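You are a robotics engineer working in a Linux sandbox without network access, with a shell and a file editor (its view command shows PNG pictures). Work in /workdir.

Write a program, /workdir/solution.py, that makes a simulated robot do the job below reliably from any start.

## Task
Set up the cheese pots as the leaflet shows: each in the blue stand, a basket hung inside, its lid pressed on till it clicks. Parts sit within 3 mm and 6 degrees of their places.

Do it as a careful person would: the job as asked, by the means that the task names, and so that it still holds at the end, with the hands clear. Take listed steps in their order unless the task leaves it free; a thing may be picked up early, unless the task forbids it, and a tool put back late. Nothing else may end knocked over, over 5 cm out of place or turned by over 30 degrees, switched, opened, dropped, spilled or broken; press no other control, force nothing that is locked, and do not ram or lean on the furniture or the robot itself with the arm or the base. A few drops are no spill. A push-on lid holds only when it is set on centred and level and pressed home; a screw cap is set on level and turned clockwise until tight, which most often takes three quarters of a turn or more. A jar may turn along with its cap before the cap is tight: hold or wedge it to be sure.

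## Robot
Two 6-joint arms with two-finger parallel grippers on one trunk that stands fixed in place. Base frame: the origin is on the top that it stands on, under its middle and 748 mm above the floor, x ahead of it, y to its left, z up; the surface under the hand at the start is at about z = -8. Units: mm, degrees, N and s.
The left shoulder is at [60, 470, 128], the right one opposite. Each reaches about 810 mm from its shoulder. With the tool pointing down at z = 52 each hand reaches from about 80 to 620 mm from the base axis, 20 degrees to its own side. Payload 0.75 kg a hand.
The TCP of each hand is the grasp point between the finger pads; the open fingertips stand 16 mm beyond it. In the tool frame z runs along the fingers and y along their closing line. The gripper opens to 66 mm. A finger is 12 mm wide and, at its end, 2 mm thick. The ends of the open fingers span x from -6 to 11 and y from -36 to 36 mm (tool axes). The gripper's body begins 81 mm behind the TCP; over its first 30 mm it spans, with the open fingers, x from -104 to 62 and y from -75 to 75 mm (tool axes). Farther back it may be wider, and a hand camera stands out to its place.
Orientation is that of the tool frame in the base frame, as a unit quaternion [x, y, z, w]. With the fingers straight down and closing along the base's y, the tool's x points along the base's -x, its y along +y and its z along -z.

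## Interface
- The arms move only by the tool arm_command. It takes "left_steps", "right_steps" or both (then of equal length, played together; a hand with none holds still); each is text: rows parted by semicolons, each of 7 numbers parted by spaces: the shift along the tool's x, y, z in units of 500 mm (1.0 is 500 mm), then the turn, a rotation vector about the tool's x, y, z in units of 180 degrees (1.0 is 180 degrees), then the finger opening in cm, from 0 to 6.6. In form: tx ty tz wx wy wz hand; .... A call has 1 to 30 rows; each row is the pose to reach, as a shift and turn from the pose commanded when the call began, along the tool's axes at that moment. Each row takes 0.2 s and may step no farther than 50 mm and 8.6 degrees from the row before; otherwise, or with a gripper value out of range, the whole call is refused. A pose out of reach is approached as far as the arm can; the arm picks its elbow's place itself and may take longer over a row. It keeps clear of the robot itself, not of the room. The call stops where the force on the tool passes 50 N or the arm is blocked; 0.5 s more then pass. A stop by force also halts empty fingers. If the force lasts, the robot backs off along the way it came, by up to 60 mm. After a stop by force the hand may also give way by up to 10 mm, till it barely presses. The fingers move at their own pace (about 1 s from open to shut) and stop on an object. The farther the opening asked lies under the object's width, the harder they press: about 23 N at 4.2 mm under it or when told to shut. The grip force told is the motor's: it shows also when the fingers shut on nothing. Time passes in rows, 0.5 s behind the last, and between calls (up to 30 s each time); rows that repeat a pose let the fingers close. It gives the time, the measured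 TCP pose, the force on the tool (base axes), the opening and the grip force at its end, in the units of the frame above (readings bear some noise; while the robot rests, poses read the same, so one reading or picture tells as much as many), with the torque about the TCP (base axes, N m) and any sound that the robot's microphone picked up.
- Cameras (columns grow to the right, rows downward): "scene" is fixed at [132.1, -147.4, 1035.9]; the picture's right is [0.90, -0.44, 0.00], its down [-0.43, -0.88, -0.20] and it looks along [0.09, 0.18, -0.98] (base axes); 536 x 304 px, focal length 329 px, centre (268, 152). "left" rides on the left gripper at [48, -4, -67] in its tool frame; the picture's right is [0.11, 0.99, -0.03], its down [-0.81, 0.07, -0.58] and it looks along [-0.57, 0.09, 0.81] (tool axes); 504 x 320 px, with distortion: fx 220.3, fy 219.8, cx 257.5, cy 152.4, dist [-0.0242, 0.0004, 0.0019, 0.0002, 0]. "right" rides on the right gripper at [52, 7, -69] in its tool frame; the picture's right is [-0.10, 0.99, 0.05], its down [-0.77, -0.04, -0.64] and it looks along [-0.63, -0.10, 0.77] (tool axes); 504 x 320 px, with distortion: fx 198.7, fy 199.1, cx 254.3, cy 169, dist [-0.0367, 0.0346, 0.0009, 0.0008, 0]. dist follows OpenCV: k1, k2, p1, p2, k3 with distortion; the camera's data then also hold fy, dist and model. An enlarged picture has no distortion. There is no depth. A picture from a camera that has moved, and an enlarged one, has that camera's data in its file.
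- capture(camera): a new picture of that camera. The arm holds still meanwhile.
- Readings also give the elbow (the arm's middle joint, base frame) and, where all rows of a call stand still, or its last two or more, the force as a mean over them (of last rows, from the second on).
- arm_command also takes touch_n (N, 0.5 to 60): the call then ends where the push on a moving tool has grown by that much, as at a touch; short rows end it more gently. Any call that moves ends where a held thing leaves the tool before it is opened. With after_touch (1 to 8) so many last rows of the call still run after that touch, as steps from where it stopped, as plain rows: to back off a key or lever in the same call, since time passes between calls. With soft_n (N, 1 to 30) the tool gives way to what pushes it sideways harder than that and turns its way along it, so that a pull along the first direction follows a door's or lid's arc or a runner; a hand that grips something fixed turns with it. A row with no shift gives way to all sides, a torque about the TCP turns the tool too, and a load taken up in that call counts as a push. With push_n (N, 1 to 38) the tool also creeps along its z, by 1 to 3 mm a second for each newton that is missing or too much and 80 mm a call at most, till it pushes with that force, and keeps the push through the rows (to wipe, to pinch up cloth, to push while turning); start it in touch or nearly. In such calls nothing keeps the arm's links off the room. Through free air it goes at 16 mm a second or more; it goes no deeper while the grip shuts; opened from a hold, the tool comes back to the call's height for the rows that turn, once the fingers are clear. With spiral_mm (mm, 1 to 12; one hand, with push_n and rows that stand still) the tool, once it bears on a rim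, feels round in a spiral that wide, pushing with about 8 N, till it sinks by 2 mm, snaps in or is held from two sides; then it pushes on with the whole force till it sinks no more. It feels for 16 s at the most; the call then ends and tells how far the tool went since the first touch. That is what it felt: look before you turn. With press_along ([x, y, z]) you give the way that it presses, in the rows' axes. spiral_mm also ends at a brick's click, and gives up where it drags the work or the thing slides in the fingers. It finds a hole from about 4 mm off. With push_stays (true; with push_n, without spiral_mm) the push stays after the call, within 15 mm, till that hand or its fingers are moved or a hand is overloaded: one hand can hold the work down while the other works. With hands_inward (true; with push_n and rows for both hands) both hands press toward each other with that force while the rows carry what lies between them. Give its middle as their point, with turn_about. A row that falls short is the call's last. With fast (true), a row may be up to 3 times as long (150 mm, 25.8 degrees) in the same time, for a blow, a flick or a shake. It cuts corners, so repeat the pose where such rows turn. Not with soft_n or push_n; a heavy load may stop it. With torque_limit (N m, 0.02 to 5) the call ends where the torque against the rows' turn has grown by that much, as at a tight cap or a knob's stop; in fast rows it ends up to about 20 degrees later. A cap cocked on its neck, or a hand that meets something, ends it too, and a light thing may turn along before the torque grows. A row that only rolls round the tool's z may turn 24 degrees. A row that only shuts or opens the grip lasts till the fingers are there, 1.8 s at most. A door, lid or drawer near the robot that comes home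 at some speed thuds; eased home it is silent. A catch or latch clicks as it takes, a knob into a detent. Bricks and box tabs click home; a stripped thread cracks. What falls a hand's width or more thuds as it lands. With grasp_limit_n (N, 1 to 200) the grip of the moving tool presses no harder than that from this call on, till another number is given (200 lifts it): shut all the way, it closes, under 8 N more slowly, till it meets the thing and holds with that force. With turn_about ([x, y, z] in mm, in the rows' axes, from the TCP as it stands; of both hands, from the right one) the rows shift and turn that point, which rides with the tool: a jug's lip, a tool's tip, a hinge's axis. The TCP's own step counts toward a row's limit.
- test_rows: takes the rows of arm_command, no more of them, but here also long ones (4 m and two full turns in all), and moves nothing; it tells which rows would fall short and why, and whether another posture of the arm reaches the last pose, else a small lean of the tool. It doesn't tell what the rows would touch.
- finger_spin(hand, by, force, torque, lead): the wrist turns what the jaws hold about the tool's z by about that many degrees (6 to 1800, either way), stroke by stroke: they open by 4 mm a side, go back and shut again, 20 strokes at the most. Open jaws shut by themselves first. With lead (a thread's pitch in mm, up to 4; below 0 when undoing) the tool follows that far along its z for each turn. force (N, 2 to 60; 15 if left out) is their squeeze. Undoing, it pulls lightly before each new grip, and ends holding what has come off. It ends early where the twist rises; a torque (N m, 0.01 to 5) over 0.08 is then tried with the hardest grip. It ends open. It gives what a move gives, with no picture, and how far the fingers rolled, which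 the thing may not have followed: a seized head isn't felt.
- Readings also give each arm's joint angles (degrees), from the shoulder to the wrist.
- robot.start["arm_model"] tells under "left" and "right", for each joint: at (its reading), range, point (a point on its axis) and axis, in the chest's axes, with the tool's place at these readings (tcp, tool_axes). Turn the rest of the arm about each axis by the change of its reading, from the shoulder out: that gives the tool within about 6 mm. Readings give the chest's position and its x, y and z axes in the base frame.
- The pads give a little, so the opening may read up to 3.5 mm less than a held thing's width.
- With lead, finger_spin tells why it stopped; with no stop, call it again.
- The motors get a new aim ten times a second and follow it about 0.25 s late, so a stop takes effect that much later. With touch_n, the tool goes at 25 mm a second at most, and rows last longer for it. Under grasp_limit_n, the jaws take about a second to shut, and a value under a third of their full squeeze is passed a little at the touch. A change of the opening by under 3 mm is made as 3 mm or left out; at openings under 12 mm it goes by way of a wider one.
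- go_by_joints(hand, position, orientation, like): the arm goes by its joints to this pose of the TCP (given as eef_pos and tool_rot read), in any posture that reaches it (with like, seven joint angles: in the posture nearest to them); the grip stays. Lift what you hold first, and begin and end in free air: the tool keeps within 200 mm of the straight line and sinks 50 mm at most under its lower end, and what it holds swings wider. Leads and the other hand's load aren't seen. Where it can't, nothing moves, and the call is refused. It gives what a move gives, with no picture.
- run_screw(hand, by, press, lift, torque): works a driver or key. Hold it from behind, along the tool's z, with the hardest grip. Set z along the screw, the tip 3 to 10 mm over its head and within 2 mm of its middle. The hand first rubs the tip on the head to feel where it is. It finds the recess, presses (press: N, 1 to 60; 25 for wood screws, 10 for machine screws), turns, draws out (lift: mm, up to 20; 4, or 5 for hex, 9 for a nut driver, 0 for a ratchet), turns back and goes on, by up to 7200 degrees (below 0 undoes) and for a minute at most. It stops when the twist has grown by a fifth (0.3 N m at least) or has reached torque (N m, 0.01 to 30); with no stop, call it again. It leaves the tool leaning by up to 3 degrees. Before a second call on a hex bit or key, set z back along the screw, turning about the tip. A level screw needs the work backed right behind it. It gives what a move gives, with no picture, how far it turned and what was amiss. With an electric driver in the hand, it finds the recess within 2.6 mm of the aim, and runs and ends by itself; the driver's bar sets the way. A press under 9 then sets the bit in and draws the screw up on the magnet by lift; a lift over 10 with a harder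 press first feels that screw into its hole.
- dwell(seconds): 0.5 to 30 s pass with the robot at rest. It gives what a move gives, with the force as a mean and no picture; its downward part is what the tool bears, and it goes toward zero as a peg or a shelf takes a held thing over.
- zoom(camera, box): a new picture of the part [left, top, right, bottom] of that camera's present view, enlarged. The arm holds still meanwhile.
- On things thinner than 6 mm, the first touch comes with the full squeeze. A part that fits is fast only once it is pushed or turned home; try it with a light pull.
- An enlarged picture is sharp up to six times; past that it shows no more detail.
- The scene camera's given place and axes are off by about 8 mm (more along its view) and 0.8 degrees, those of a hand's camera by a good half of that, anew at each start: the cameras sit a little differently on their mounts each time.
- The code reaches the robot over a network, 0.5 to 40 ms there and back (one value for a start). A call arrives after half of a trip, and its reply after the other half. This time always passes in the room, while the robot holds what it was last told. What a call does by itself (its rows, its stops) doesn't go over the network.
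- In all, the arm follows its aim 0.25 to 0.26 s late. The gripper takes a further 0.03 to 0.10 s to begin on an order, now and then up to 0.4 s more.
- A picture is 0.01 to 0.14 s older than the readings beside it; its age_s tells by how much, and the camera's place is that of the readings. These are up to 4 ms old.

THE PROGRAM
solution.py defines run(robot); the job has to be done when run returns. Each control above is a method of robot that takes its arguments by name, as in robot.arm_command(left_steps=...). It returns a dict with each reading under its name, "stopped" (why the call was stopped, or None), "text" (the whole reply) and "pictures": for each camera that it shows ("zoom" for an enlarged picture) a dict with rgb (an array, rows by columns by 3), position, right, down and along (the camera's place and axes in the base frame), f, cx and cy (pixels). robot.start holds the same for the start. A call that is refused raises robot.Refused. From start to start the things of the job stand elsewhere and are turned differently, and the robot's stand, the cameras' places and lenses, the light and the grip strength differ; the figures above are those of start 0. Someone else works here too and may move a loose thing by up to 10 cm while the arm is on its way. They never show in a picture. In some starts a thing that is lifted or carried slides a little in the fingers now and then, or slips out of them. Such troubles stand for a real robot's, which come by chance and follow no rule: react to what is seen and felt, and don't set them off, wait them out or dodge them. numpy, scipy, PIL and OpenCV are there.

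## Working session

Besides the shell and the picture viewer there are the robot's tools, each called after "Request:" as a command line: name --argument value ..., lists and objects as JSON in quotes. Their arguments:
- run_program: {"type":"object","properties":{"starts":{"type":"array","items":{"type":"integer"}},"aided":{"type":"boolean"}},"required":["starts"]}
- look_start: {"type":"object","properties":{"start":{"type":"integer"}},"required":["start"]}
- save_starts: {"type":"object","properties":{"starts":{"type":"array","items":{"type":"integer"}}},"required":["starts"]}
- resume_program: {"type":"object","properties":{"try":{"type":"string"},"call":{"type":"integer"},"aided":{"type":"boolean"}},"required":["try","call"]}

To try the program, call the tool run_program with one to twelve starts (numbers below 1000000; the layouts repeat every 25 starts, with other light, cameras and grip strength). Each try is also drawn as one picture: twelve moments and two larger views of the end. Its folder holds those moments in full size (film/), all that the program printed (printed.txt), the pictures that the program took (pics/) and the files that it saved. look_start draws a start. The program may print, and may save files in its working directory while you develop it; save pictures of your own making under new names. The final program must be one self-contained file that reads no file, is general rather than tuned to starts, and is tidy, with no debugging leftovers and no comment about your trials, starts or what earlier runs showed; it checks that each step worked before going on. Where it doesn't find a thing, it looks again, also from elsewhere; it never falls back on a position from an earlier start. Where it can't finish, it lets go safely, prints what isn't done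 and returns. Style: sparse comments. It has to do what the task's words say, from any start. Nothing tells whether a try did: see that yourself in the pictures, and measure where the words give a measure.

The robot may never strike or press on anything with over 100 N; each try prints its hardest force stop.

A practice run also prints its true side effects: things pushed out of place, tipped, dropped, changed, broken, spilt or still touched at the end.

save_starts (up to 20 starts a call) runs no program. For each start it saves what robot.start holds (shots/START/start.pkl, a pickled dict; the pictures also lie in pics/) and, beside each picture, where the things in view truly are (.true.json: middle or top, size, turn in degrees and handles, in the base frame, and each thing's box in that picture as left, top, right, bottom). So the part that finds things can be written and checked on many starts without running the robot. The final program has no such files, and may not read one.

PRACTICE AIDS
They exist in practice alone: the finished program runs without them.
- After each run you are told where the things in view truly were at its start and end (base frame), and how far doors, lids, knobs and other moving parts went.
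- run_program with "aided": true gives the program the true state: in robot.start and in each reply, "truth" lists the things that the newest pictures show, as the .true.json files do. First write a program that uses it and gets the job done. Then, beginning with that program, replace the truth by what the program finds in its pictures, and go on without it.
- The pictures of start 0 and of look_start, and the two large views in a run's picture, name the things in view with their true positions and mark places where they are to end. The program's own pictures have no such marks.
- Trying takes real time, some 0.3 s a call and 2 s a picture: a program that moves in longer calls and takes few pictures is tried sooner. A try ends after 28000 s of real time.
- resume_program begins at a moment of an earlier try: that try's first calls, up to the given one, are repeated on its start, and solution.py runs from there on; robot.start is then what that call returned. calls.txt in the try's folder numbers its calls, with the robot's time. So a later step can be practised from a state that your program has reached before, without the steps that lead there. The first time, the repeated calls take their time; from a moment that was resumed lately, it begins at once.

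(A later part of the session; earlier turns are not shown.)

```bash
cd /workdir; ls dev dev/src runs | head -100; wc -l dev/src/*
```

```text
dev:
all.pkl
an1.py
an2.py
an3.py
an4.py
an5.py
an6.py
an7.py
cams.py
ed.py
fing.pkl
geo.py
hooks.py
kin.py
m0.png
m1.png
m2.png
mk.sh
mont.py
off.py
rec.py
rep.sh
sh.py
src
t.png
t1.py
t2.py
t3.py
t4.py
t5.py
t6.py
t7.py
tile.py
truth.py
u.png
vis0.py
x_id.py
x_press.py
x_survey.py
xlib.py

dev/src:
1_arm.py
2_shapes.py
3_sight.py
4_world.py
5_plan.py
6_job.py

runs:
002_start1
004_start7
005_start9
006_start7
007_start0
007_start3
007_start6
008_start20
009_start9
010_start34
010_start9
011_start1
011_start12
011_start14
011_start16
011_start18
011_start2
011_start20
011_start22
011_start3
011_start8
012_start0
013_start1
013_start2
013_start3
013_start4
013_start5
013_start6
014_start10
014_start11
014_start12
014_start14
014_start6
014_start7
014_start8
014_start9
  225 dev/src/1_arm.py
   88 dev/src/2_shapes.py
  146 dev/src/3_sight.py
  267 dev/src/4_world.py
   93 dev/src/5_plan.py
  257 dev/src/6_job.py
 1076 total
```

```bash
cd /workdir/dev; cat src/1_arm.py src/2_shapes.py src/3_sight.py
```

```text
"""Sets up the cheese pots: pots into the stand, baskets into the pots, lids pressed on.

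Lengths are in mm, angles in radians unless named otherwise; poses are 4x4 matrices.
"""
import itertools
from collections import namedtuple
from functools import cached_property

import cv2
import numpy as np
from numpy.linalg import inv, norm, solve
from scipy.linalg import block_diag
from scipy.spatial.transform import Rotation

DEG = np.pi / 180
UP = np.array([0.0, 0.0, 1.0])


def turn(vector):
    return cv2.Rodrigues(np.array(vector, float))[0]


def rz(angle):
    c, s = np.cos(angle), np.sin(angle)
    return np.array([[c, -s, 0], [s, c, 0], [0, 0, 1]])


def ry(angle):
    c, s = np.cos(angle), np.sin(angle)
    return np.array([[c, 0, s], [0, 1, 0], [-s, 0, c]])


def frame(position, axes=np.eye(3)):
    pose = np.eye(4)
    pose[:3, :3], pose[:3, 3] = axes, position
    return pose


def apply(pose, points):
    return np.asarray(points) @ pose[:3, :3].T + pose[:3, 3]


def raised(pose, height):
    return frame(UP * height) @ pose


def bearing(vector):
    return np.arctan2(vector[1], vector[0])


def heading(angle):
    return np.array([np.cos(angle), np.sin(angle), 0.0])


class Setback(Exception):
    """A step did not work out; the job looks again and goes on from what it sees."""


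class Arm:
    """One arm as its motors read it, moved with allowance for joint sag and stiction."""

    OPEN = 66.0
    DRAG = np.array([0.1, 0.42, 0.42, 0.05, 0.15, 0.1]) * DEG
    STIFFNESS = np.array([330, 205, 175, 10, 30, 10]) * 1000.0
    SWING = np.array([0.9, 0, 0, -1.4, 0, 1.5]) * DEG

    def __init__(self, robot, name):
        self.robot, self.name = robot, name
        self.side = 1 if name == "left" else -1
        model = robot.start["arm_model"][name]
        joints = np.array([model["point"][i] for i in (1, 3, 5)] + [model["tcp"]])
        self.shoulder = joints[0] + robot.start["chest position"]
        self.upper, self.fore, self.hand = norm(np.diff(joints, axis=0), axis=1)
        self.opening, self.clicked = self.OPEN, False
        self.read(robot.start)
        self.goal, self.way = self.q, np.zeros(6)
        self.rebase()
        self.camera = Camera(self.picture(), self.pose)

    def picture(self):
        return self.robot.capture(camera=self.name)["pictures"][self.name]

    def read(self, reply):
        angles = np.delete(reply[self.name + "_joint angles"], 2)
        signs = [-self.side, 1, 1, -self.side, 1, -self.side]
        q = (angles * signs + [0, 11.22, -11.22, 0, 0, 0]) * DEG
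        # The TCP reading is finer than the joint readings.
        jac = self.jacobian(q)
        miss = reply[self.name + "_eef_pos"] - self.forward(q)[:3, 3]
        self.q = q + jac.T @ solve(jac @ jac.T + 130.0**2 * np.eye(3), miss)
        self.pose = self.forward(self.q)
        self.width = reply[self.name + "_grip_width"]
        self.force = np.array(reply.get(self.name + "_mean force", reply[self.name + "_ft_force"]))
        self.reply = reply

    def forward(self, q):
        upper = rz(q[0]) @ ry(q[1])
        fore = upper @ ry(q[2])
        tool = fore @ rz(q[3]) @ ry(q[4]) @ rz(q[5])
        reach = self.upper * upper[:, 2] + self.fore * fore[:, 2] + self.hand * tool[:, 2]
        return frame(self.shoulder + reach, tool)

    def jacobian(self, q):
        here = self.forward(q)[:3, 3]
        return np.array([self.forward(q + step)[:3, 3] - here for step in 1e-5 * np.eye(6)]).T / 1e-5

    def bend(self, out, up):
        """Shoulder and elbow angles that put the wrist at this place in the arm's plane."""
        cosine = (out**2 + up**2 - self.upper**2 - self.fore**2) / (2 * self.upper * self.fore)
        elbow = np.arccos(np.clip(cosine, -1, np.cos(10 * DEG)))
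        lean = np.arctan2(self.fore * np.sin(elbow), self.upper + self.fore * np.cos(elbow))
        return np.arctan2(out, up) - lean, elbow

    def inverse(self, pose):
        wrist = apply(pose, [0, 0, -self.hand]) - self.shoulder
        waist = bearing(wrist)
        shoulder, elbow = self.bend(norm(wrist[:2]), wrist[2])
        m = (rz(waist) @ ry(shoulder + elbow)).T @ pose[:3, :3]
        pitch = np.arccos(np.clip(m[2, 2], -1, 1))
        return np.array([waist, shoulder, elbow, bearing(m[:, 2]), pitch, np.arctan2(m[2, 1], -m[2, 0])])

    def reaches(self, pose):
        _, shoulder, elbow, twist, pitch, roll = self.inverse(pose) / DEG
        return (20 < elbow < 158 and shoulder < 78 and abs(twist) < 70
                and 12 < pitch < 120 and abs(roll) < 160)

    @staticmethod
    def sag(q):
        upper, fore, hand = np.sin(np.cumsum(q[[1, 2, 4]]))
        return np.array([0, 0.8 * upper + 0.7 * fore, 0.45 * fore, 0, 0.35 * hand, 0]) * DEG

    def between(self, start, end, share):
        """Joints part way along a path that is straight in the arm's own plane."""
        q = start + share * (end - start)
        tips = []
        for joints in (start, end):
            slopes = np.cumsum(joints[[1, 2, 4]])
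            tips.append(np.array([np.sin(slopes), np.cos(slopes)]) @ [self.upper, self.fore, self.hand])
        slope = q[1] + q[2] + q[4]
        wrist = tips[0] + share * (tips[1] - tips[0]) - self.hand * np.array([np.sin(slope), np.cos(slope)])
        q[1], q[2] = self.bend(*wrist)
        q[4] = slope - q[1] - q[2]
        return q

    def aim(self):
        """The joint command that brings the arm to its goal, coming the way it last went."""
        return self.goal + self.DRAG * self.way - self.sag(self.goal)

    def rebase(self, share=1.0):
        """Takes the standing command to mean the place that the arm has really got to."""
        self.goal = self.goal + share * (self.q - self.goal)
        self.command = self.aim()

    def send(self, aims):
        """Plays joint commands, one a row."""
        poses = [self.forward(self.command)]
        for aim in aims:
            step = inv(poses[-1]) @ self.forward(aim)
            angle = Rotation.from_matrix(step[:3, :3]).magnitude()
            count = int(max(norm(step[:3, 3]) / 46, angle / (8 * DEG))) + 1
            poses += [self.forward(q) for q in np.linspace(self.command, aim, count + 1)[1:]]
            self.command = aim
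        for first in range(0, len(poses) - 1, 30):
            rows = []
            for pose in poses[first + 1:first + 31]:
                step = inv(poses[first]) @ pose
                spin = Rotation.from_matrix(step[:3, :3]).as_rotvec() / np.pi
                rows.append(" ".join(f"{v:.6f}" for v in [*step[:3, 3] / 500, *spin, self.opening / 10]))
            self.read(self.robot.arm_command(**{self.name + "_steps": "; ".join(rows)}))
            self.clicked |= any(sound in str(self.reply.get("heard")) for sound in ("snap", "click"))
            if self.reply["stopped"]:
                self.way = np.zeros(6)
                self.rebase()
                raise Setback(self.reply["stopped"])

    def route(self, end, shares):
        """Advances the goal to `end` and gives the joint commands on the way."""
        start, aims = self.goal, []
        for share in shares:
            q = self.between(start, end, share)
            self.way = np.clip(self.way + (q - self.goal) / (0.12 * DEG), -1, 1)
            self.goal = q
            aims.append(self.aim())
        return aims

    def glide(self, end, pace):
        step = inv(self.forward(self.goal)) @ self.forward(end)
        swing = max(Rotation.from_matrix(step[:3, :3]).magnitude(), abs(end - self.goal)[5])
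        count = int(max(norm(step[:3, 3]) / pace, swing / (5 * DEG))) + 2
        return self.route(end, (1 - np.cos(np.pi * np.arange(1, count + 1) / count)) / 2)

    def move(self, *poses, pace=28.0):
        """Goes through the poses at about `pace` mm a row."""
        aims = [aim for pose in poses for aim in self.glide(self.inverse(pose), pace)]
        self.send(aims + aims[-1:])

    def shift(self, step, pace):
        self.move(frame(step) @ self.forward(self.goal), pace=pace)

    def settle(self, pose, share):
        """Comes down on a pose in free air, every joint always from the same side.

        Sticking joints jump past small corrections, but they repeat a run-up well.
        """
        aims = self.glide(self.inverse(raised(pose, 16)) + self.SWING, 20)
        aims += self.route(self.inverse(pose), np.linspace(0, 1, 7))
        self.way[self.SWING != 0] = 0
        self.send(aims + aims[-1:] * 2 + [self.aim()])
        self.rebase(share)

    def press(self, forces):
        """Pushes straight down with growing forces (N) until a click is heard, and lets up again."""
        rest, height = self.command, self.pose[2, 3]
        per_newton = -self.jacobian(self.q)[2] / self.STIFFNESS
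        for force in forces:
            aim = rest + force * per_newton
            self.send([*np.linspace(self.command, aim, 4)[1:], aim])
            dbg('press', force, (self.pose[:3, 3] - self.forward(self.goal)[:3, 3]) @ rz(self.q[0]), self.force @ rz(self.q[0]))
            if self.clicked or self.pose[2, 3] < height - 12:
                break
        self.send(np.linspace(self.command, rest, 6)[1:])

    def grip(self, opening):
        self.opening = float(np.clip(opening, 0, self.OPEN))
        self.send([self.command] * 2)


# Shapes at nominal size. Round parts are convex pieces, each as (radius, height) from the foot up.
PIECES = {
    "pot": [[(29.0, 1.0), (29.0, 53.0), (26.4, 60.0), (24.8, 62.0)]],
    "basket": [[(19.4, 0.5), (21.6, 40.0)], [(25.3, 40.0), (25.2, 49.8)]],
    "lid": [[(29.7, 0.0), (29.6, 21.2)]],
}
MOUTH = {"pot": (23.0, 61.6), "basket": (19.0, 49.4)}
RADIUS = {"stand": 92.0, "pot": 29.0, "basket": 25.2, "lid": 29.8}
HEIGHT = {"stand": 28.0, "pot": 62.0, "basket": 50.0, "lid": 21.5}
SQUARE = np.array([[-1, -1, 0], [1, -1, 0], [1, 1, 0], [-1, 1, 0]])
HOLES = 44.0 * SQUARE
HOLE_RIM = (30.3, 26.3)
AROUND = np.array([heading(angle) for angle in np.arange(48) * np.pi / 24])


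def stroke(start, end, count):
    """Samples of a straight edge, as rows of point, tangent and the edge's own width."""
    way = np.subtract(end, start)
    shares = (np.arange(count)[:, None] + 0.5) / count
    return np.c_[start + shares * way, np.tile([*way / norm(way), 0.25], (count, 1))]


def ring(radius, height, middle=0.0, sense=1, width=0.25):
    return np.c_[middle + radius * AROUND + height * UP, sense * np.cross(UP, AROUND), [width] * len(AROUND)]


def stand_outline(eye):
    corners = RADIUS["stand"] * SQUARE
    curves = [ring(*HOLE_RIM, hole, -1, 1.0) for hole in HOLES]
    for start, end in zip(corners, np.roll(corners, -1, axis=0)):
        rise = UP * HEIGHT["stand"] * ((eye - start) @ (start + end) < 0)
        curves.append(stroke(start + rise, end + rise, 48))
    return np.vstack(curves)


def outline(kind, eye):
    """The edges that a thing shows to an eye, both in its own frame."""
    if kind == "stand":
        return stand_outline(eye)
    curves = [ring(*MOUTH[kind], sense=-1)] if kind in MOUTH and eye[2] > HEIGHT[kind] else []
    for piece in PIECES[kind]:
        normals = np.vstack([[0, -1], np.diff(piece, axis=0)[:, ::-1] * [1, -1], [0, 1]])
        own = []
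        for i, (radius, height) in enumerate(piece):
            below, above = (n[0] * (AROUND @ eye - radius) + n[1] * (eye[2] - height) > 0
                            for n in normals[i:i + 2])
            own.append(ring(radius, height, sense=np.where(above, 1, -1)[:, None])[below != above])
        (r0, z0), (r1, z1) = piece[:2]
        cosine = (r0 + (r1 - r0) * (eye[2] - z0) / (z1 - z0)) / (norm(eye[:2]) + 1e-6)
        if abs(cosine) < 0.95:
            for sense in (1, -1):
                out = heading(bearing(eye) + sense * np.arccos(cosine))
                ends = [r0 * out + z0 * UP, r1 * out + z1 * UP][::sense]
                own.append(stroke(*ends, int((z1 - z0) / 5) + 1))
        own = np.vstack(own)
        for other in PIECES[kind]:
            if other is not piece:
                own = own[~behind(other, eye, own[:, :3], 1.0)]
        curves.append(own)
    return np.vstack(curves)


def crossing(eye, rays, low, high):
    """The shares of the rays' lengths at which they enter and leave a slab or box."""
    ends = np.array([low - eye, high - eye])[:, None] / np.where(rays == 0, 1e-9, rays)
    return ends.min(axis=0).max(axis=1).clip(0), ends.max(axis=0).min(axis=1).clip(None, 1)


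def behind(piece, eye, points, margin):
    radii, heights = np.transpose(piece)
    rays = points - eye
    enter, leave = crossing(eye[2:], rays[:, 2:], heights[0], heights[-1] + margin / 2)
    nearest = np.clip(-rays[:, :2] @ eye[:2] / (np.sum(rays[:, :2] ** 2, axis=1) + 1e-9), enter, leave)
    return (enter < leave) & (norm(eye[:2] + nearest[:, None] * rays[:, :2], axis=1) < radii.max() + margin)


def hides(kind, eye, points, margin):
    if kind == "stand":
        corner = np.array([RADIUS[kind] + margin] * 2 + [HEIGHT[kind]])
        return np.less(*crossing(eye, points - eye, -corner, corner))
    return np.any([behind(piece, eye, points, margin) for piece in PIECES[kind]], axis=0)


def spread(kind, points):
    """How far points lie from a thing's axis, in a measure that fits its footprint."""
    return norm(points[..., :2], np.inf if kind == "stand" else 2, axis=-1)


def sample(image, pixels, how=cv2.INTER_LINEAR):
    return cv2.remap(image, pixels.astype(np.float32), None, how, borderMode=cv2.BORDER_REPLICATE)


class Camera:
    """A hand camera: its lens, its place on the tool and its colour cast."""

    # One finger in the tool frame, measured from its pad: three sharp edges and all that it covers.
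    FINGER_EDGES = [((6.5, 0.1, 16), (-3.4, 0.1, 16)), ((12.6, 15.8, -15), (6.5, 1.6, 16)),
                    ((-3.4, 0.1, 16), (-14.3, 3.1, -15))]
    FINGER = np.array([(-45, 12, -100), (-31.7, 7.8, -64.6), (-14.3, 3.1, -15), (-3.4, 0.1, 16),
                       (6.5, 0.1, 16), (6.5, 1.6, 16), (12.6, 15.8, -15), (14.4, 20, -24.3),
                       (20, 150, -24.3), (-45, 150, -100)])

    def __init__(self, picture, tool):
        self.shape = picture["rgb"].shape[:2]
        self.focal = np.array([picture["f"], picture.get("fy", picture["f"])])
        self.centre = np.array([picture["cx"], picture["cy"]]) - 0.5
        self.lens = np.array(picture.get("dist", np.zeros(5)))
        axes = Rotation.from_matrix(np.c_[picture["right"], picture["down"], picture["along"]])
        self.mount = inv(tool) @ frame(picture["position"], axes.as_matrix())
        self.cast = np.zeros(3, np.float32)

    def project(self, points):
        """Pixels of points that are given in the tool frame."""
        local = (points - self.mount[:3, 3]) @ self.mount[:3, :3]
        depth = np.maximum(local[..., 2], 1)
        x, y = local[..., 0] / depth, local[..., 1] / depth
        k1, k2, p1, p2, k3 = self.lens
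        r2 = np.minimum(x * x + y * y, 3.2)
        gain = 1 + r2 * (k1 + r2 * (k2 + r2 * k3)) + 2 * (p1 * y + p2 * x) * (r2 < 3.2)
        return np.stack([x * gain + p2 * r2, y * gain + p1 * r2], -1) * self.focal + self.centre

    def trace(self, points, tangents):
        """Pixels and outward normals of edge samples."""
        pixels = self.project(points)
        normals = (self.project(points + 0.1 * tangents) - pixels)[..., ::-1] * [-1, 1]
        return pixels, normals / (norm(normals, axis=-1, keepdims=True) + 1e-12)

    def clear(self, opening):
        """The part of the picture that the fingers leave free."""
        mask = np.zeros(self.shape, np.uint8)
        mask[1:-1, 1:-1] = 1
        rim = np.vstack([stroke(a, b, 12)[:, :3] for a, b in zip(self.FINGER, self.FINGER[1:])])
        for side in (1, -1):
            pixels = self.project((rim + [0, opening / 2, 0]) * [1, side, 1])
            cv2.fillPoly(mask, [pixels.round().astype(np.int32)], 0)
        return cv2.erode(mask, np.ones((7, 7), np.uint8))

    def calibrate(self, views):
        """Takes the camera's true place from the open fingers, and its cast from the grey table."""
        grey = np.mean([view.image.mean(axis=2) for view in views], axis=0)
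        edges = np.vstack([stroke(*(np.add(edge, [0, views[0].opening / 2, 0]) * [1, side, 1])[::side], 14)
                           for edge in self.FINGER_EDGES for side in (1, -1)])
        for reach, step, gap in ((15, 1.5, 3.5), (3, 0.5, 1.5), (0.6, 0.1, 1.0)):
            shifts = np.array(list(itertools.product(np.arange(-reach, reach + 0.01, step), repeat=3)))
            pixels, normals = self.trace(edges[:, :3] - shifts[:, None], edges[:, 3:6])
            contrast = sample(grey, pixels + gap * normals) - sample(grey, pixels - gap * normals)
            self.mount[:3, 3] += shifts[np.argmax(np.tanh(1.5 * contrast).sum(axis=1))]
        table = (abs(View.GRID[..., :2] - [250, 0]) < [250, 400]).all(axis=2)
        laid = [view.overhead(view.image, view.arm.forward(view.q), 0) for view in views]
        colours = np.vstack([image[seen & table] for image, seen in laid])
        self.cast = np.median(colours - colours.mean(axis=1, keepdims=True), axis=0)


class View:
    """One picture, with the arm's readings at that moment."""

    CELL = 3.0
    GRID = np.dstack(np.meshgrid(np.arange(-210, 720, CELL), np.arange(-660, 660, CELL), [0.0]))
    OFFSETS = np.arange(-24, 24.1, 0.5)

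    def __init__(self, arm, rgb):
        self.arm, self.camera, self.q, self.opening = arm, arm.camera, arm.q, arm.width
        self.image = np.log(rgb.astype(np.float32) + 25)
        vivid = 2 * self.image - self.image.mean(axis=2, keepdims=True)
        self.slopes = [cv2.Sobel(vivid, -1, *order) / 4 for order in ((1, 0), (0, 1))]

    @cached_property
    def clear(self):
        return self.camera.clear(self.opening)

    @cached_property
    def tones(self):
        """For each kind of thing, how much each pixel looks like it."""
        red, green, blue = cv2.split(cv2.GaussianBlur(self.image, (0, 0), 0.7) - self.camera.cast)
        glare = np.exp(2.5 * np.clip(blue - np.median(blue[self.clear > 0]), 0, 0.35))
        return {"stand": np.clip(glare * np.minimum(blue - red, 4 * (blue - green)) / 0.1 - 0.5, 0, 1),
                "pot": np.clip(np.minimum(2 * (red - green), red - blue) / 0.25 - 0.3, 0, 1),
                "lid": np.clip((green - np.maximum(red, blue)) / 0.15 - 0.3, 0, 1),
                "basket": 2 * np.minimum(np.minimum(red, green), blue)}

    def shows(self, pixels):
        return sample(self.clear, pixels, cv2.INTER_NEAREST) > 0

    def edges(self, pixels, normals):
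        """Offsets and strengths of the edges that cross each sample's normal squarely."""
        line = pixels[:, None] + self.OFFSETS[:, None] * normals[:, None]
        dx, dy = (sample(slope, line, cv2.INTER_CUBIC) for slope in self.slopes)
        nx, ny = normals.T[:, :, None, None]
        across, along = norm(dx * nx + dy * ny, axis=2), norm(dx * ny - dy * nx, axis=2)
        before, after = np.roll(across, 1, axis=1), np.roll(across, -1, axis=1)
        peaks = (across > before) & (across >= after) & self.shows(line)
        peaks[:, [0, -1]] = False
        offsets = self.OFFSETS + peaks * 0.25 * (after - before) / np.maximum(2 * across - before - after, 1e-6)
        return offsets, peaks * np.maximum(across - along, 0)

    def overhead(self, image, tool, height):
        """The image laid on a level plane, and where on that plane it is of use."""
        offset = self.GRID + UP * height - apply(tool, self.camera.mount[:3, 3])
        pixels = self.camera.project(apply(inv(tool), self.GRID + UP * height))
        steep = norm(offset[..., :2], axis=2) < -1.9 * offset[..., 2]
        return sample(image, pixels), self.shows(pixels) & steep

    def spot(self, kind, tool, scale):
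        """Likely poses of upright things of one kind, with their scores, the best first."""
        top, seen = self.overhead(self.tones[kind], tool, scale * HEIGHT[kind])
        foot, foot_seen = self.overhead(self.tones[kind], tool, 0)
        beside = np.minimum(top, foot)
        if kind == "lid":  # The leaflet shows lids too, on blue.
            beside += 1.5 * self.overhead(self.tones["stand"], tool, scale * HEIGHT[kind])[0]
        radius = scale * RADIUS[kind]
        steps = self.CELL * np.arange(-(cells := int(1.6 * radius / self.CELL)), cells + 1)
        patch = np.dstack(np.meshgrid(steps, steps, [0.0]))

        def band(values, where, yaw, inner, outer):
            reach = spread(kind, patch @ rz(yaw)) - radius
            kernel = np.clip(np.minimum(reach - inner, outer - reach) / self.CELL + 0.5, 0, 1)
            total, share = (cv2.filter2D(np.float32(layer), -1, kernel / kernel.sum())
                            for layer in (values * where, where))
            return total / np.maximum(share, 1e-3), share

        yaws, scores = np.arange(0, 90, 5 if kind == "stand" else 90) * DEG, []
        for yaw in yaws:
            inside, share = band(top, seen, yaw, -6 if kind == "basket" else -12, -1)
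            outside, outer_share = band(beside, seen & foot_seen, yaw, 2, 10)
            score = inside - outside
            if kind == "basket":
                score = np.minimum(score, inside - band(top, seen, yaw, -30, -9)[0])
            scores.append(score * np.clip(np.minimum(share, outer_share) / 0.3 - 1.3, 0, 1))
        best = np.float32(np.max(scores, axis=0))
        peaks = np.argwhere((best > 0.3) & (best == cv2.dilate(best, np.ones(patch.shape[:2], np.uint8))))
        return sorted(((best[i, j], frame(self.GRID[i, j], rz(yaws[np.argmax([s[i, j] for s in scores])])))
                       for i, j in peaks), key=lambda found: -found[0])
```

```bash
cd /workdir/dev; cat src/4_world.py
```

```text
MAST = [[(52, 0), (52, 45)], [(34, 45), (34, 400)]]


def nudge(step):
    """The pose of a small shift (mm) and turn (degrees)."""
    return frame(step[:3], turn(step[3:] * DEG))


def best_start(slopes, cov, pull, search):
    """Searches the loosest directions of a fit; gives the edges' shifts and their remaining doubt."""
    values, vectors = np.linalg.eigh(cov)
    ways, sizes, _ = np.linalg.svd(slopes @ vectors * np.sqrt(values.clip(0)), full_matrices=False)
    ways, sizes = ways * sizes, sizes[:6] / np.sqrt(len(pull))
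    blurred = cv2.GaussianBlur(cv2.dilate(np.float32(pull), np.ones((1, 5))), (11, 1), 2)
    blurred[:, [0, -1]] = 0
    chance, best = np.random.default_rng(0), np.zeros((1, 6))
    for step in (20, 5, 3, 2, 1) if search else ():
        scatter = chance.normal(size=(1500, 6)) * np.minimum(step / sizes, 2)
        trials = np.vstack([best, best[chance.integers(len(best), size=1500)] + scatter])
        columns = (2 * (trials @ ways[:, :6].T - View.OFFSETS[0]) + 0.5).astype(int).clip(0, len(View.OFFSETS) - 1)
        scores = blurred[np.arange(len(pull)), columns].mean(axis=1) * np.exp(-0.008 * np.sum(trials**2, axis=1))
        best = trials[np.argsort(-scores)[:30]]
    return ways[:, :6] @ best[0], (1.5 + norm(ways[:, 6:], axis=1)).clip(None, 6)


class Body:
    """A thing of the job. Its parent is the stand, an arm, or None on the table."""

    def __init__(self, kind, slot):
        self.kind, self.slot = kind, slot
        self.parent, self.base, self.hole = None, np.eye(4), None
        self.trust, self.support, self.share = 0, 0.0, 0.0


class World:
    """A Kalman filter over the things' places, their common size and the arms' reading errors.

    Its frame is the robot's base frame, moved up or down so that the table lies at z = 0.
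    """

    FLEX = [1.5] * 6 + [0.5] * 3 + [2.0] * 3 + [0.6] * 3
    HALO = [0.25] * 4
    PLAY = np.array([0.9] * 3 + [0.3] * 3)
    LOOSE = {"stand": [30, 30, 0, 0, 0, 10], **dict.fromkeys(PIECES, [4, 4, 0, 0, 0, 0])}

    def __init__(self, arms):
        self.state, self.cov = np.zeros(0), np.zeros((0, 0))
        self.common = self.extend([0.05, 6.0])
        self.state[self.common] = 1.0, 4.0
        self.halo = dict(zip(RADIUS, self.extend(self.HALO)))
        self.flex = {arm: self.extend(self.FLEX) for arm in arms}
        self.play = {arm: self.extend(self.PLAY) for arm in arms}
        self.last = {arm: arm.q for arm in arms}
        self.stand, self.bodies = self.create("stand", np.eye(4)), []

    @property
    def scale(self):
        return self.state[0]

    def extend(self, sigmas):
        self.state = np.r_[self.state, np.zeros(len(sigmas))]
        self.cov = block_diag(self.cov, np.diag(np.square(sigmas)))
        return np.arange(len(self.state) - len(sigmas), len(self.state))

    def fade(self, slot, keep, sigmas):
        self.state[slot] *= keep
        self.cov[slot] *= keep
        self.cov[:, slot] *= keep
        self.cov[slot, slot] += (1 - keep**2) * np.square(sigmas)

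    def put(self, body, pose, sigmas, parent=None):
        """Forgets where a body was, and takes it to be about at this pose."""
        body.parent, body.base = parent, np.eye(4)
        self.fade(body.slot, 0, sigmas)
        body.base = inv(self.pose(body)) @ pose
        return body

    def loosen(self, body, sigmas):
        self.cov[body.slot, body.slot] += np.square(sigmas)

    def create(self, kind, pose):
        return self.put(Body(kind, self.extend(np.zeros(6))), pose, self.LOOSE[kind])

    def keep(self, arm, q):
        return np.exp(-norm(q - self.last[arm]) / (30 * DEG))

    def tool(self, arm, q=None):
        """Where the tool truly is when the joints read q."""
        q = arm.q if q is None else q
        flex = self.state[self.flex[arm]]
        bent = q + flex[:6] * DEG
        bent[[1, 2, 4]] += flex[6:9] * arm.sag(q)[[1, 2, 4]]
        slack = flex[9:] + self.keep(arm, q) * self.state[self.play[arm]]
        return raised(arm.forward(bent), self.state[1]) @ nudge(slack)

    def reading(self, arm, pose):
        """The pose that the arm has to read for its tool to be truly at `pose`."""
        read = pose
        for _ in range(3):
            q = arm.inverse(read)
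            read = pose @ inv(self.tool(arm, q)) @ arm.forward(q)
        return read

    def pose(self, body):
        local = body.base @ nudge(self.state[body.slot])
        if isinstance(body.parent, Arm):
            return self.tool(body.parent) @ local
        return self.pose(body.parent) @ local if body.parent else local

    def place(self, body):
        return self.pose(body)[:3, 3]

    def visible(self, view, body):
        """The samples of a body's outline that a view should show, and their share of all."""
        tool, pose = self.tool(view.arm, view.q), self.pose(body)
        eye = apply(tool, view.camera.mount[:3, 3])
        edges = outline(body.kind, apply(inv(pose), eye) / self.scale)
        points = apply(pose, self.scale * edges[:, :3])
        shown = view.shows(view.camera.project(apply(inv(tool), points))[None])[0]
        shown &= norm(points - eye, axis=1) < 700
        for piece in MAST:
            shown &= ~behind(piece, eye, points, 4)
        for other in self.bodies:
            if other is not body and shown.any() and not self.rivals(body, other):
                back, margin = inv(self.pose(other)) / self.scale, -0.3 if other.parent is body else 1.5
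                shown &= ~hides(other.kind, apply(back, eye), apply(back, points), margin)
        return edges[shown], shown.mean()

    def rivals(self, body, other):
        """Whether two things on the table claim the same spot."""
        if body.parent or other.parent or "stand" in (body.kind, other.kind):
            return body.kind == other.kind == "stand"
        return norm(self.place(body) - self.place(other)) < 42 * self.scale

    def linearise(self, view, samples):
        """Pixels, normals and noise of edge samples, and how the state's slots move them."""
        def locate(ahead):
            back = inv(self.tool(view.arm, view.q))
            return np.vstack([apply(back @ self.pose(body), self.scale * (edges[:, :3] + ahead * edges[:, 3:6]))
                              for body, edges in samples.items()])

        points = locate(0)
        pixels, normals = view.camera.trace(points, locate(1) - points)
        halos = np.hstack([[self.halo[body.kind]] * len(edges) for body, edges in samples.items()])
        slots = np.unique(np.hstack([self.common, halos, self.flex[view.arm], self.play[view.arm]]
                                    + [body.slot for body in (self.stand, *samples)]))
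        slots, slopes = slots[self.cov[slots, slots] > 0], []
        for slot in slots:
            self.state[slot] += 1e-3
            moved = view.camera.project(locate(0)) - pixels
            self.state[slot] -= 1e-3
            slopes.append(np.sum(moved * normals, axis=1) / 1e-3 + (halos == slot))
        widths = np.hstack([edges[:, 6] for edges in samples.values()])
        noise = np.hypot(0.45, widths * view.camera.focal[0] / norm(points - view.camera.mount[:3, 3], axis=1))
        return pixels + self.state[halos, None] * normals, normals, noise, slots, np.transpose(slopes)

    def gain(self, slots, slopes, weights):
        weighted = slopes.T * weights
        mixed = np.eye(len(slots)) + weighted @ slopes @ self.cov[np.ix_(slots, slots)]
        return self.cov[:, slots] @ inv(mixed) @ weighted

    def tighten(self, gain, slots, slopes):
        cov = self.cov - gain @ slopes @ self.cov[slots]
        self.cov = (cov + cov.T) / 2

    def fit(self, view, bodies):
        """Pulls the bodies' outlines onto the picture's edges, and notes how well each is borne out."""
        prior = self.state.copy()
        for widths in ((1.5, 1.2, 1.0, 0.8, 0.6), (0.8, 0.6, 0.4, 0.3, 0.2), (0.2, 0.1, 0, 0)):
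            samples = {}
            for body in bodies:
                edges, body.share = self.visible(view, body)
                body.support = 0.0
                if len(edges) >= 8:
                    samples[body] = edges
            counts = [len(edges) for edges in samples.values()]
            if sum(counts) < 24:
                self.state = prior
                return
            pixels, normals, noise, slots, slopes = self.linearise(view, samples)
            offsets, strengths = view.edges(pixels, normals)
            worth = np.minimum(1, 2 / np.sqrt(np.repeat(counts, counts))) / noise**2
            rows, pull = np.arange(len(noise)), np.tanh(strengths / 0.25)
            so_far = slopes @ (self.state - prior)[slots]
            shift, leeway = best_start(slopes, self.cov[np.ix_(slots, slots)], pull, widths[0] > 1)
            for width in widths:
                window = np.hypot(1.5 * noise, width * leeway)[:, None]
                fits = pull * np.exp(-0.5 * ((offsets - shift[:, None]) / window) ** 2)
                chosen = fits.argmax(axis=1)
                gain = self.gain(slots, slopes, worth * fits[rows, chosen])
                change = gain @ (offsets[rows, chosen] + so_far)
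                shift = slopes @ change[slots] - so_far
            self.state = prior + change
        self.tighten(gain, slots, slopes)
        hits = ((strengths > 0.08) & (abs(offsets - shift[:, None]) < 2 * noise[:, None])).any(axis=1)
        for body, own in zip(samples, np.split(hits, np.cumsum(counts))):
            body.support = own.mean()

    def register(self, view, bodies, least=0.5):
        """Learns from those of the bodies that the picture bears out, and returns them."""
        while bodies:
            before = self.state.copy(), self.cov
            self.fit(view, bodies)
            tried = [body for body in bodies if body.support > 0]
            bodies = [body for body in tried if body.support > least]
            if len(bodies) == len(tried):
                break
            self.state, self.cov = before
        return bodies

    def arrive(self, view):
        self.fade(self.play[view.arm], min(self.keep(view.arm, view.q), 0.98), self.PLAY)
        self.fade(list(self.halo.values()), 0.9, self.HALO)
        self.last[view.arm] = view.q

    def observe(self, view):
        """Updates the known things from a view, and takes in those that are new or have moved."""
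        self.arrive(view)
        seen = self.register(view, self.bodies)
        for body in self.bodies:
            if body.share > 0.5:
                body.trust = min(body.trust + 1, 3) if body in seen else body.trust - (body.support < 0.4)
        fresh = []
        for kind in PIECES:
            for _, pose in view.spot(kind, self.tool(view.arm, view.q), self.scale)[:8]:
                if all(spread(b.kind, (inv(self.pose(b)) @ pose)[:3, 3]) > self.scale * (RADIUS[b.kind] + 15)
                       for b in seen + [self.stand]):
                    fresh.append(self.create(kind, pose))
                    fresh[-1].score = _
        self.fresh = fresh
        for body in self.register(view, fresh, 0.66):
            if body.share > 0.5:
                body.trust = 1
                self.bodies = [other for other in self.bodies if not self.rivals(body, other)] + [body]
        self.bodies = [body for body in self.bodies if body.trust > 0 or body.parent or body is self.stand]
        return seen

    def tie(self, view, body, pose, size):
        """Roughly matches a body to where it seems to be, at a pose in the tool frame."""
        edges = outline(body.kind, apply(inv(pose), view.camera.mount[:3, 3]) / size)
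        seeming = view.camera.project(apply(pose, size * edges[:, :3]))
        for _ in range(3):
            pixels, normals, _, slots, slopes = self.linearise(view, {body: edges})
            gain = self.gain(slots, slopes, view.shows(seeming[None])[0] / (12 * len(edges)))
            self.state = self.state + gain @ np.sum((seeming - pixels) * normals, axis=1)
            self.tighten(gain, slots, slopes)

    def find_stand(self, views, anew):
        """Finds the stand in the view that shows it best, either anew or as the other arm knows it."""
        found = []
        for view, size in itertools.product(views, (0.88, 0.94, 1.0, 1.06, 1.12)):
            tool = self.tool(view.arm, view.q)
            found += [(score, view, tool, pose, size) for score, pose in view.spot("stand", tool, size)]
        for _, view, tool, pose, size in sorted(found, key=lambda item: -item[0])[:8]:
            before = self.state.copy(), self.cov.copy(), self.stand.base
            yaw = bearing((inv(pose) @ self.pose(self.stand))[:3, 0])
            pose = pose @ frame(0, rz(round(yaw / (90 * DEG)) * 90 * DEG))
            if anew:
                self.put(self.stand, pose, self.LOOSE["stand"])
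            self.arrive(view)
            self.tie(view, self.stand, inv(tool) @ pose, size)
            if self.register(view, [self.stand], 0.75):
                return True
            self.state, self.cov, self.stand.base = before
        return False
```

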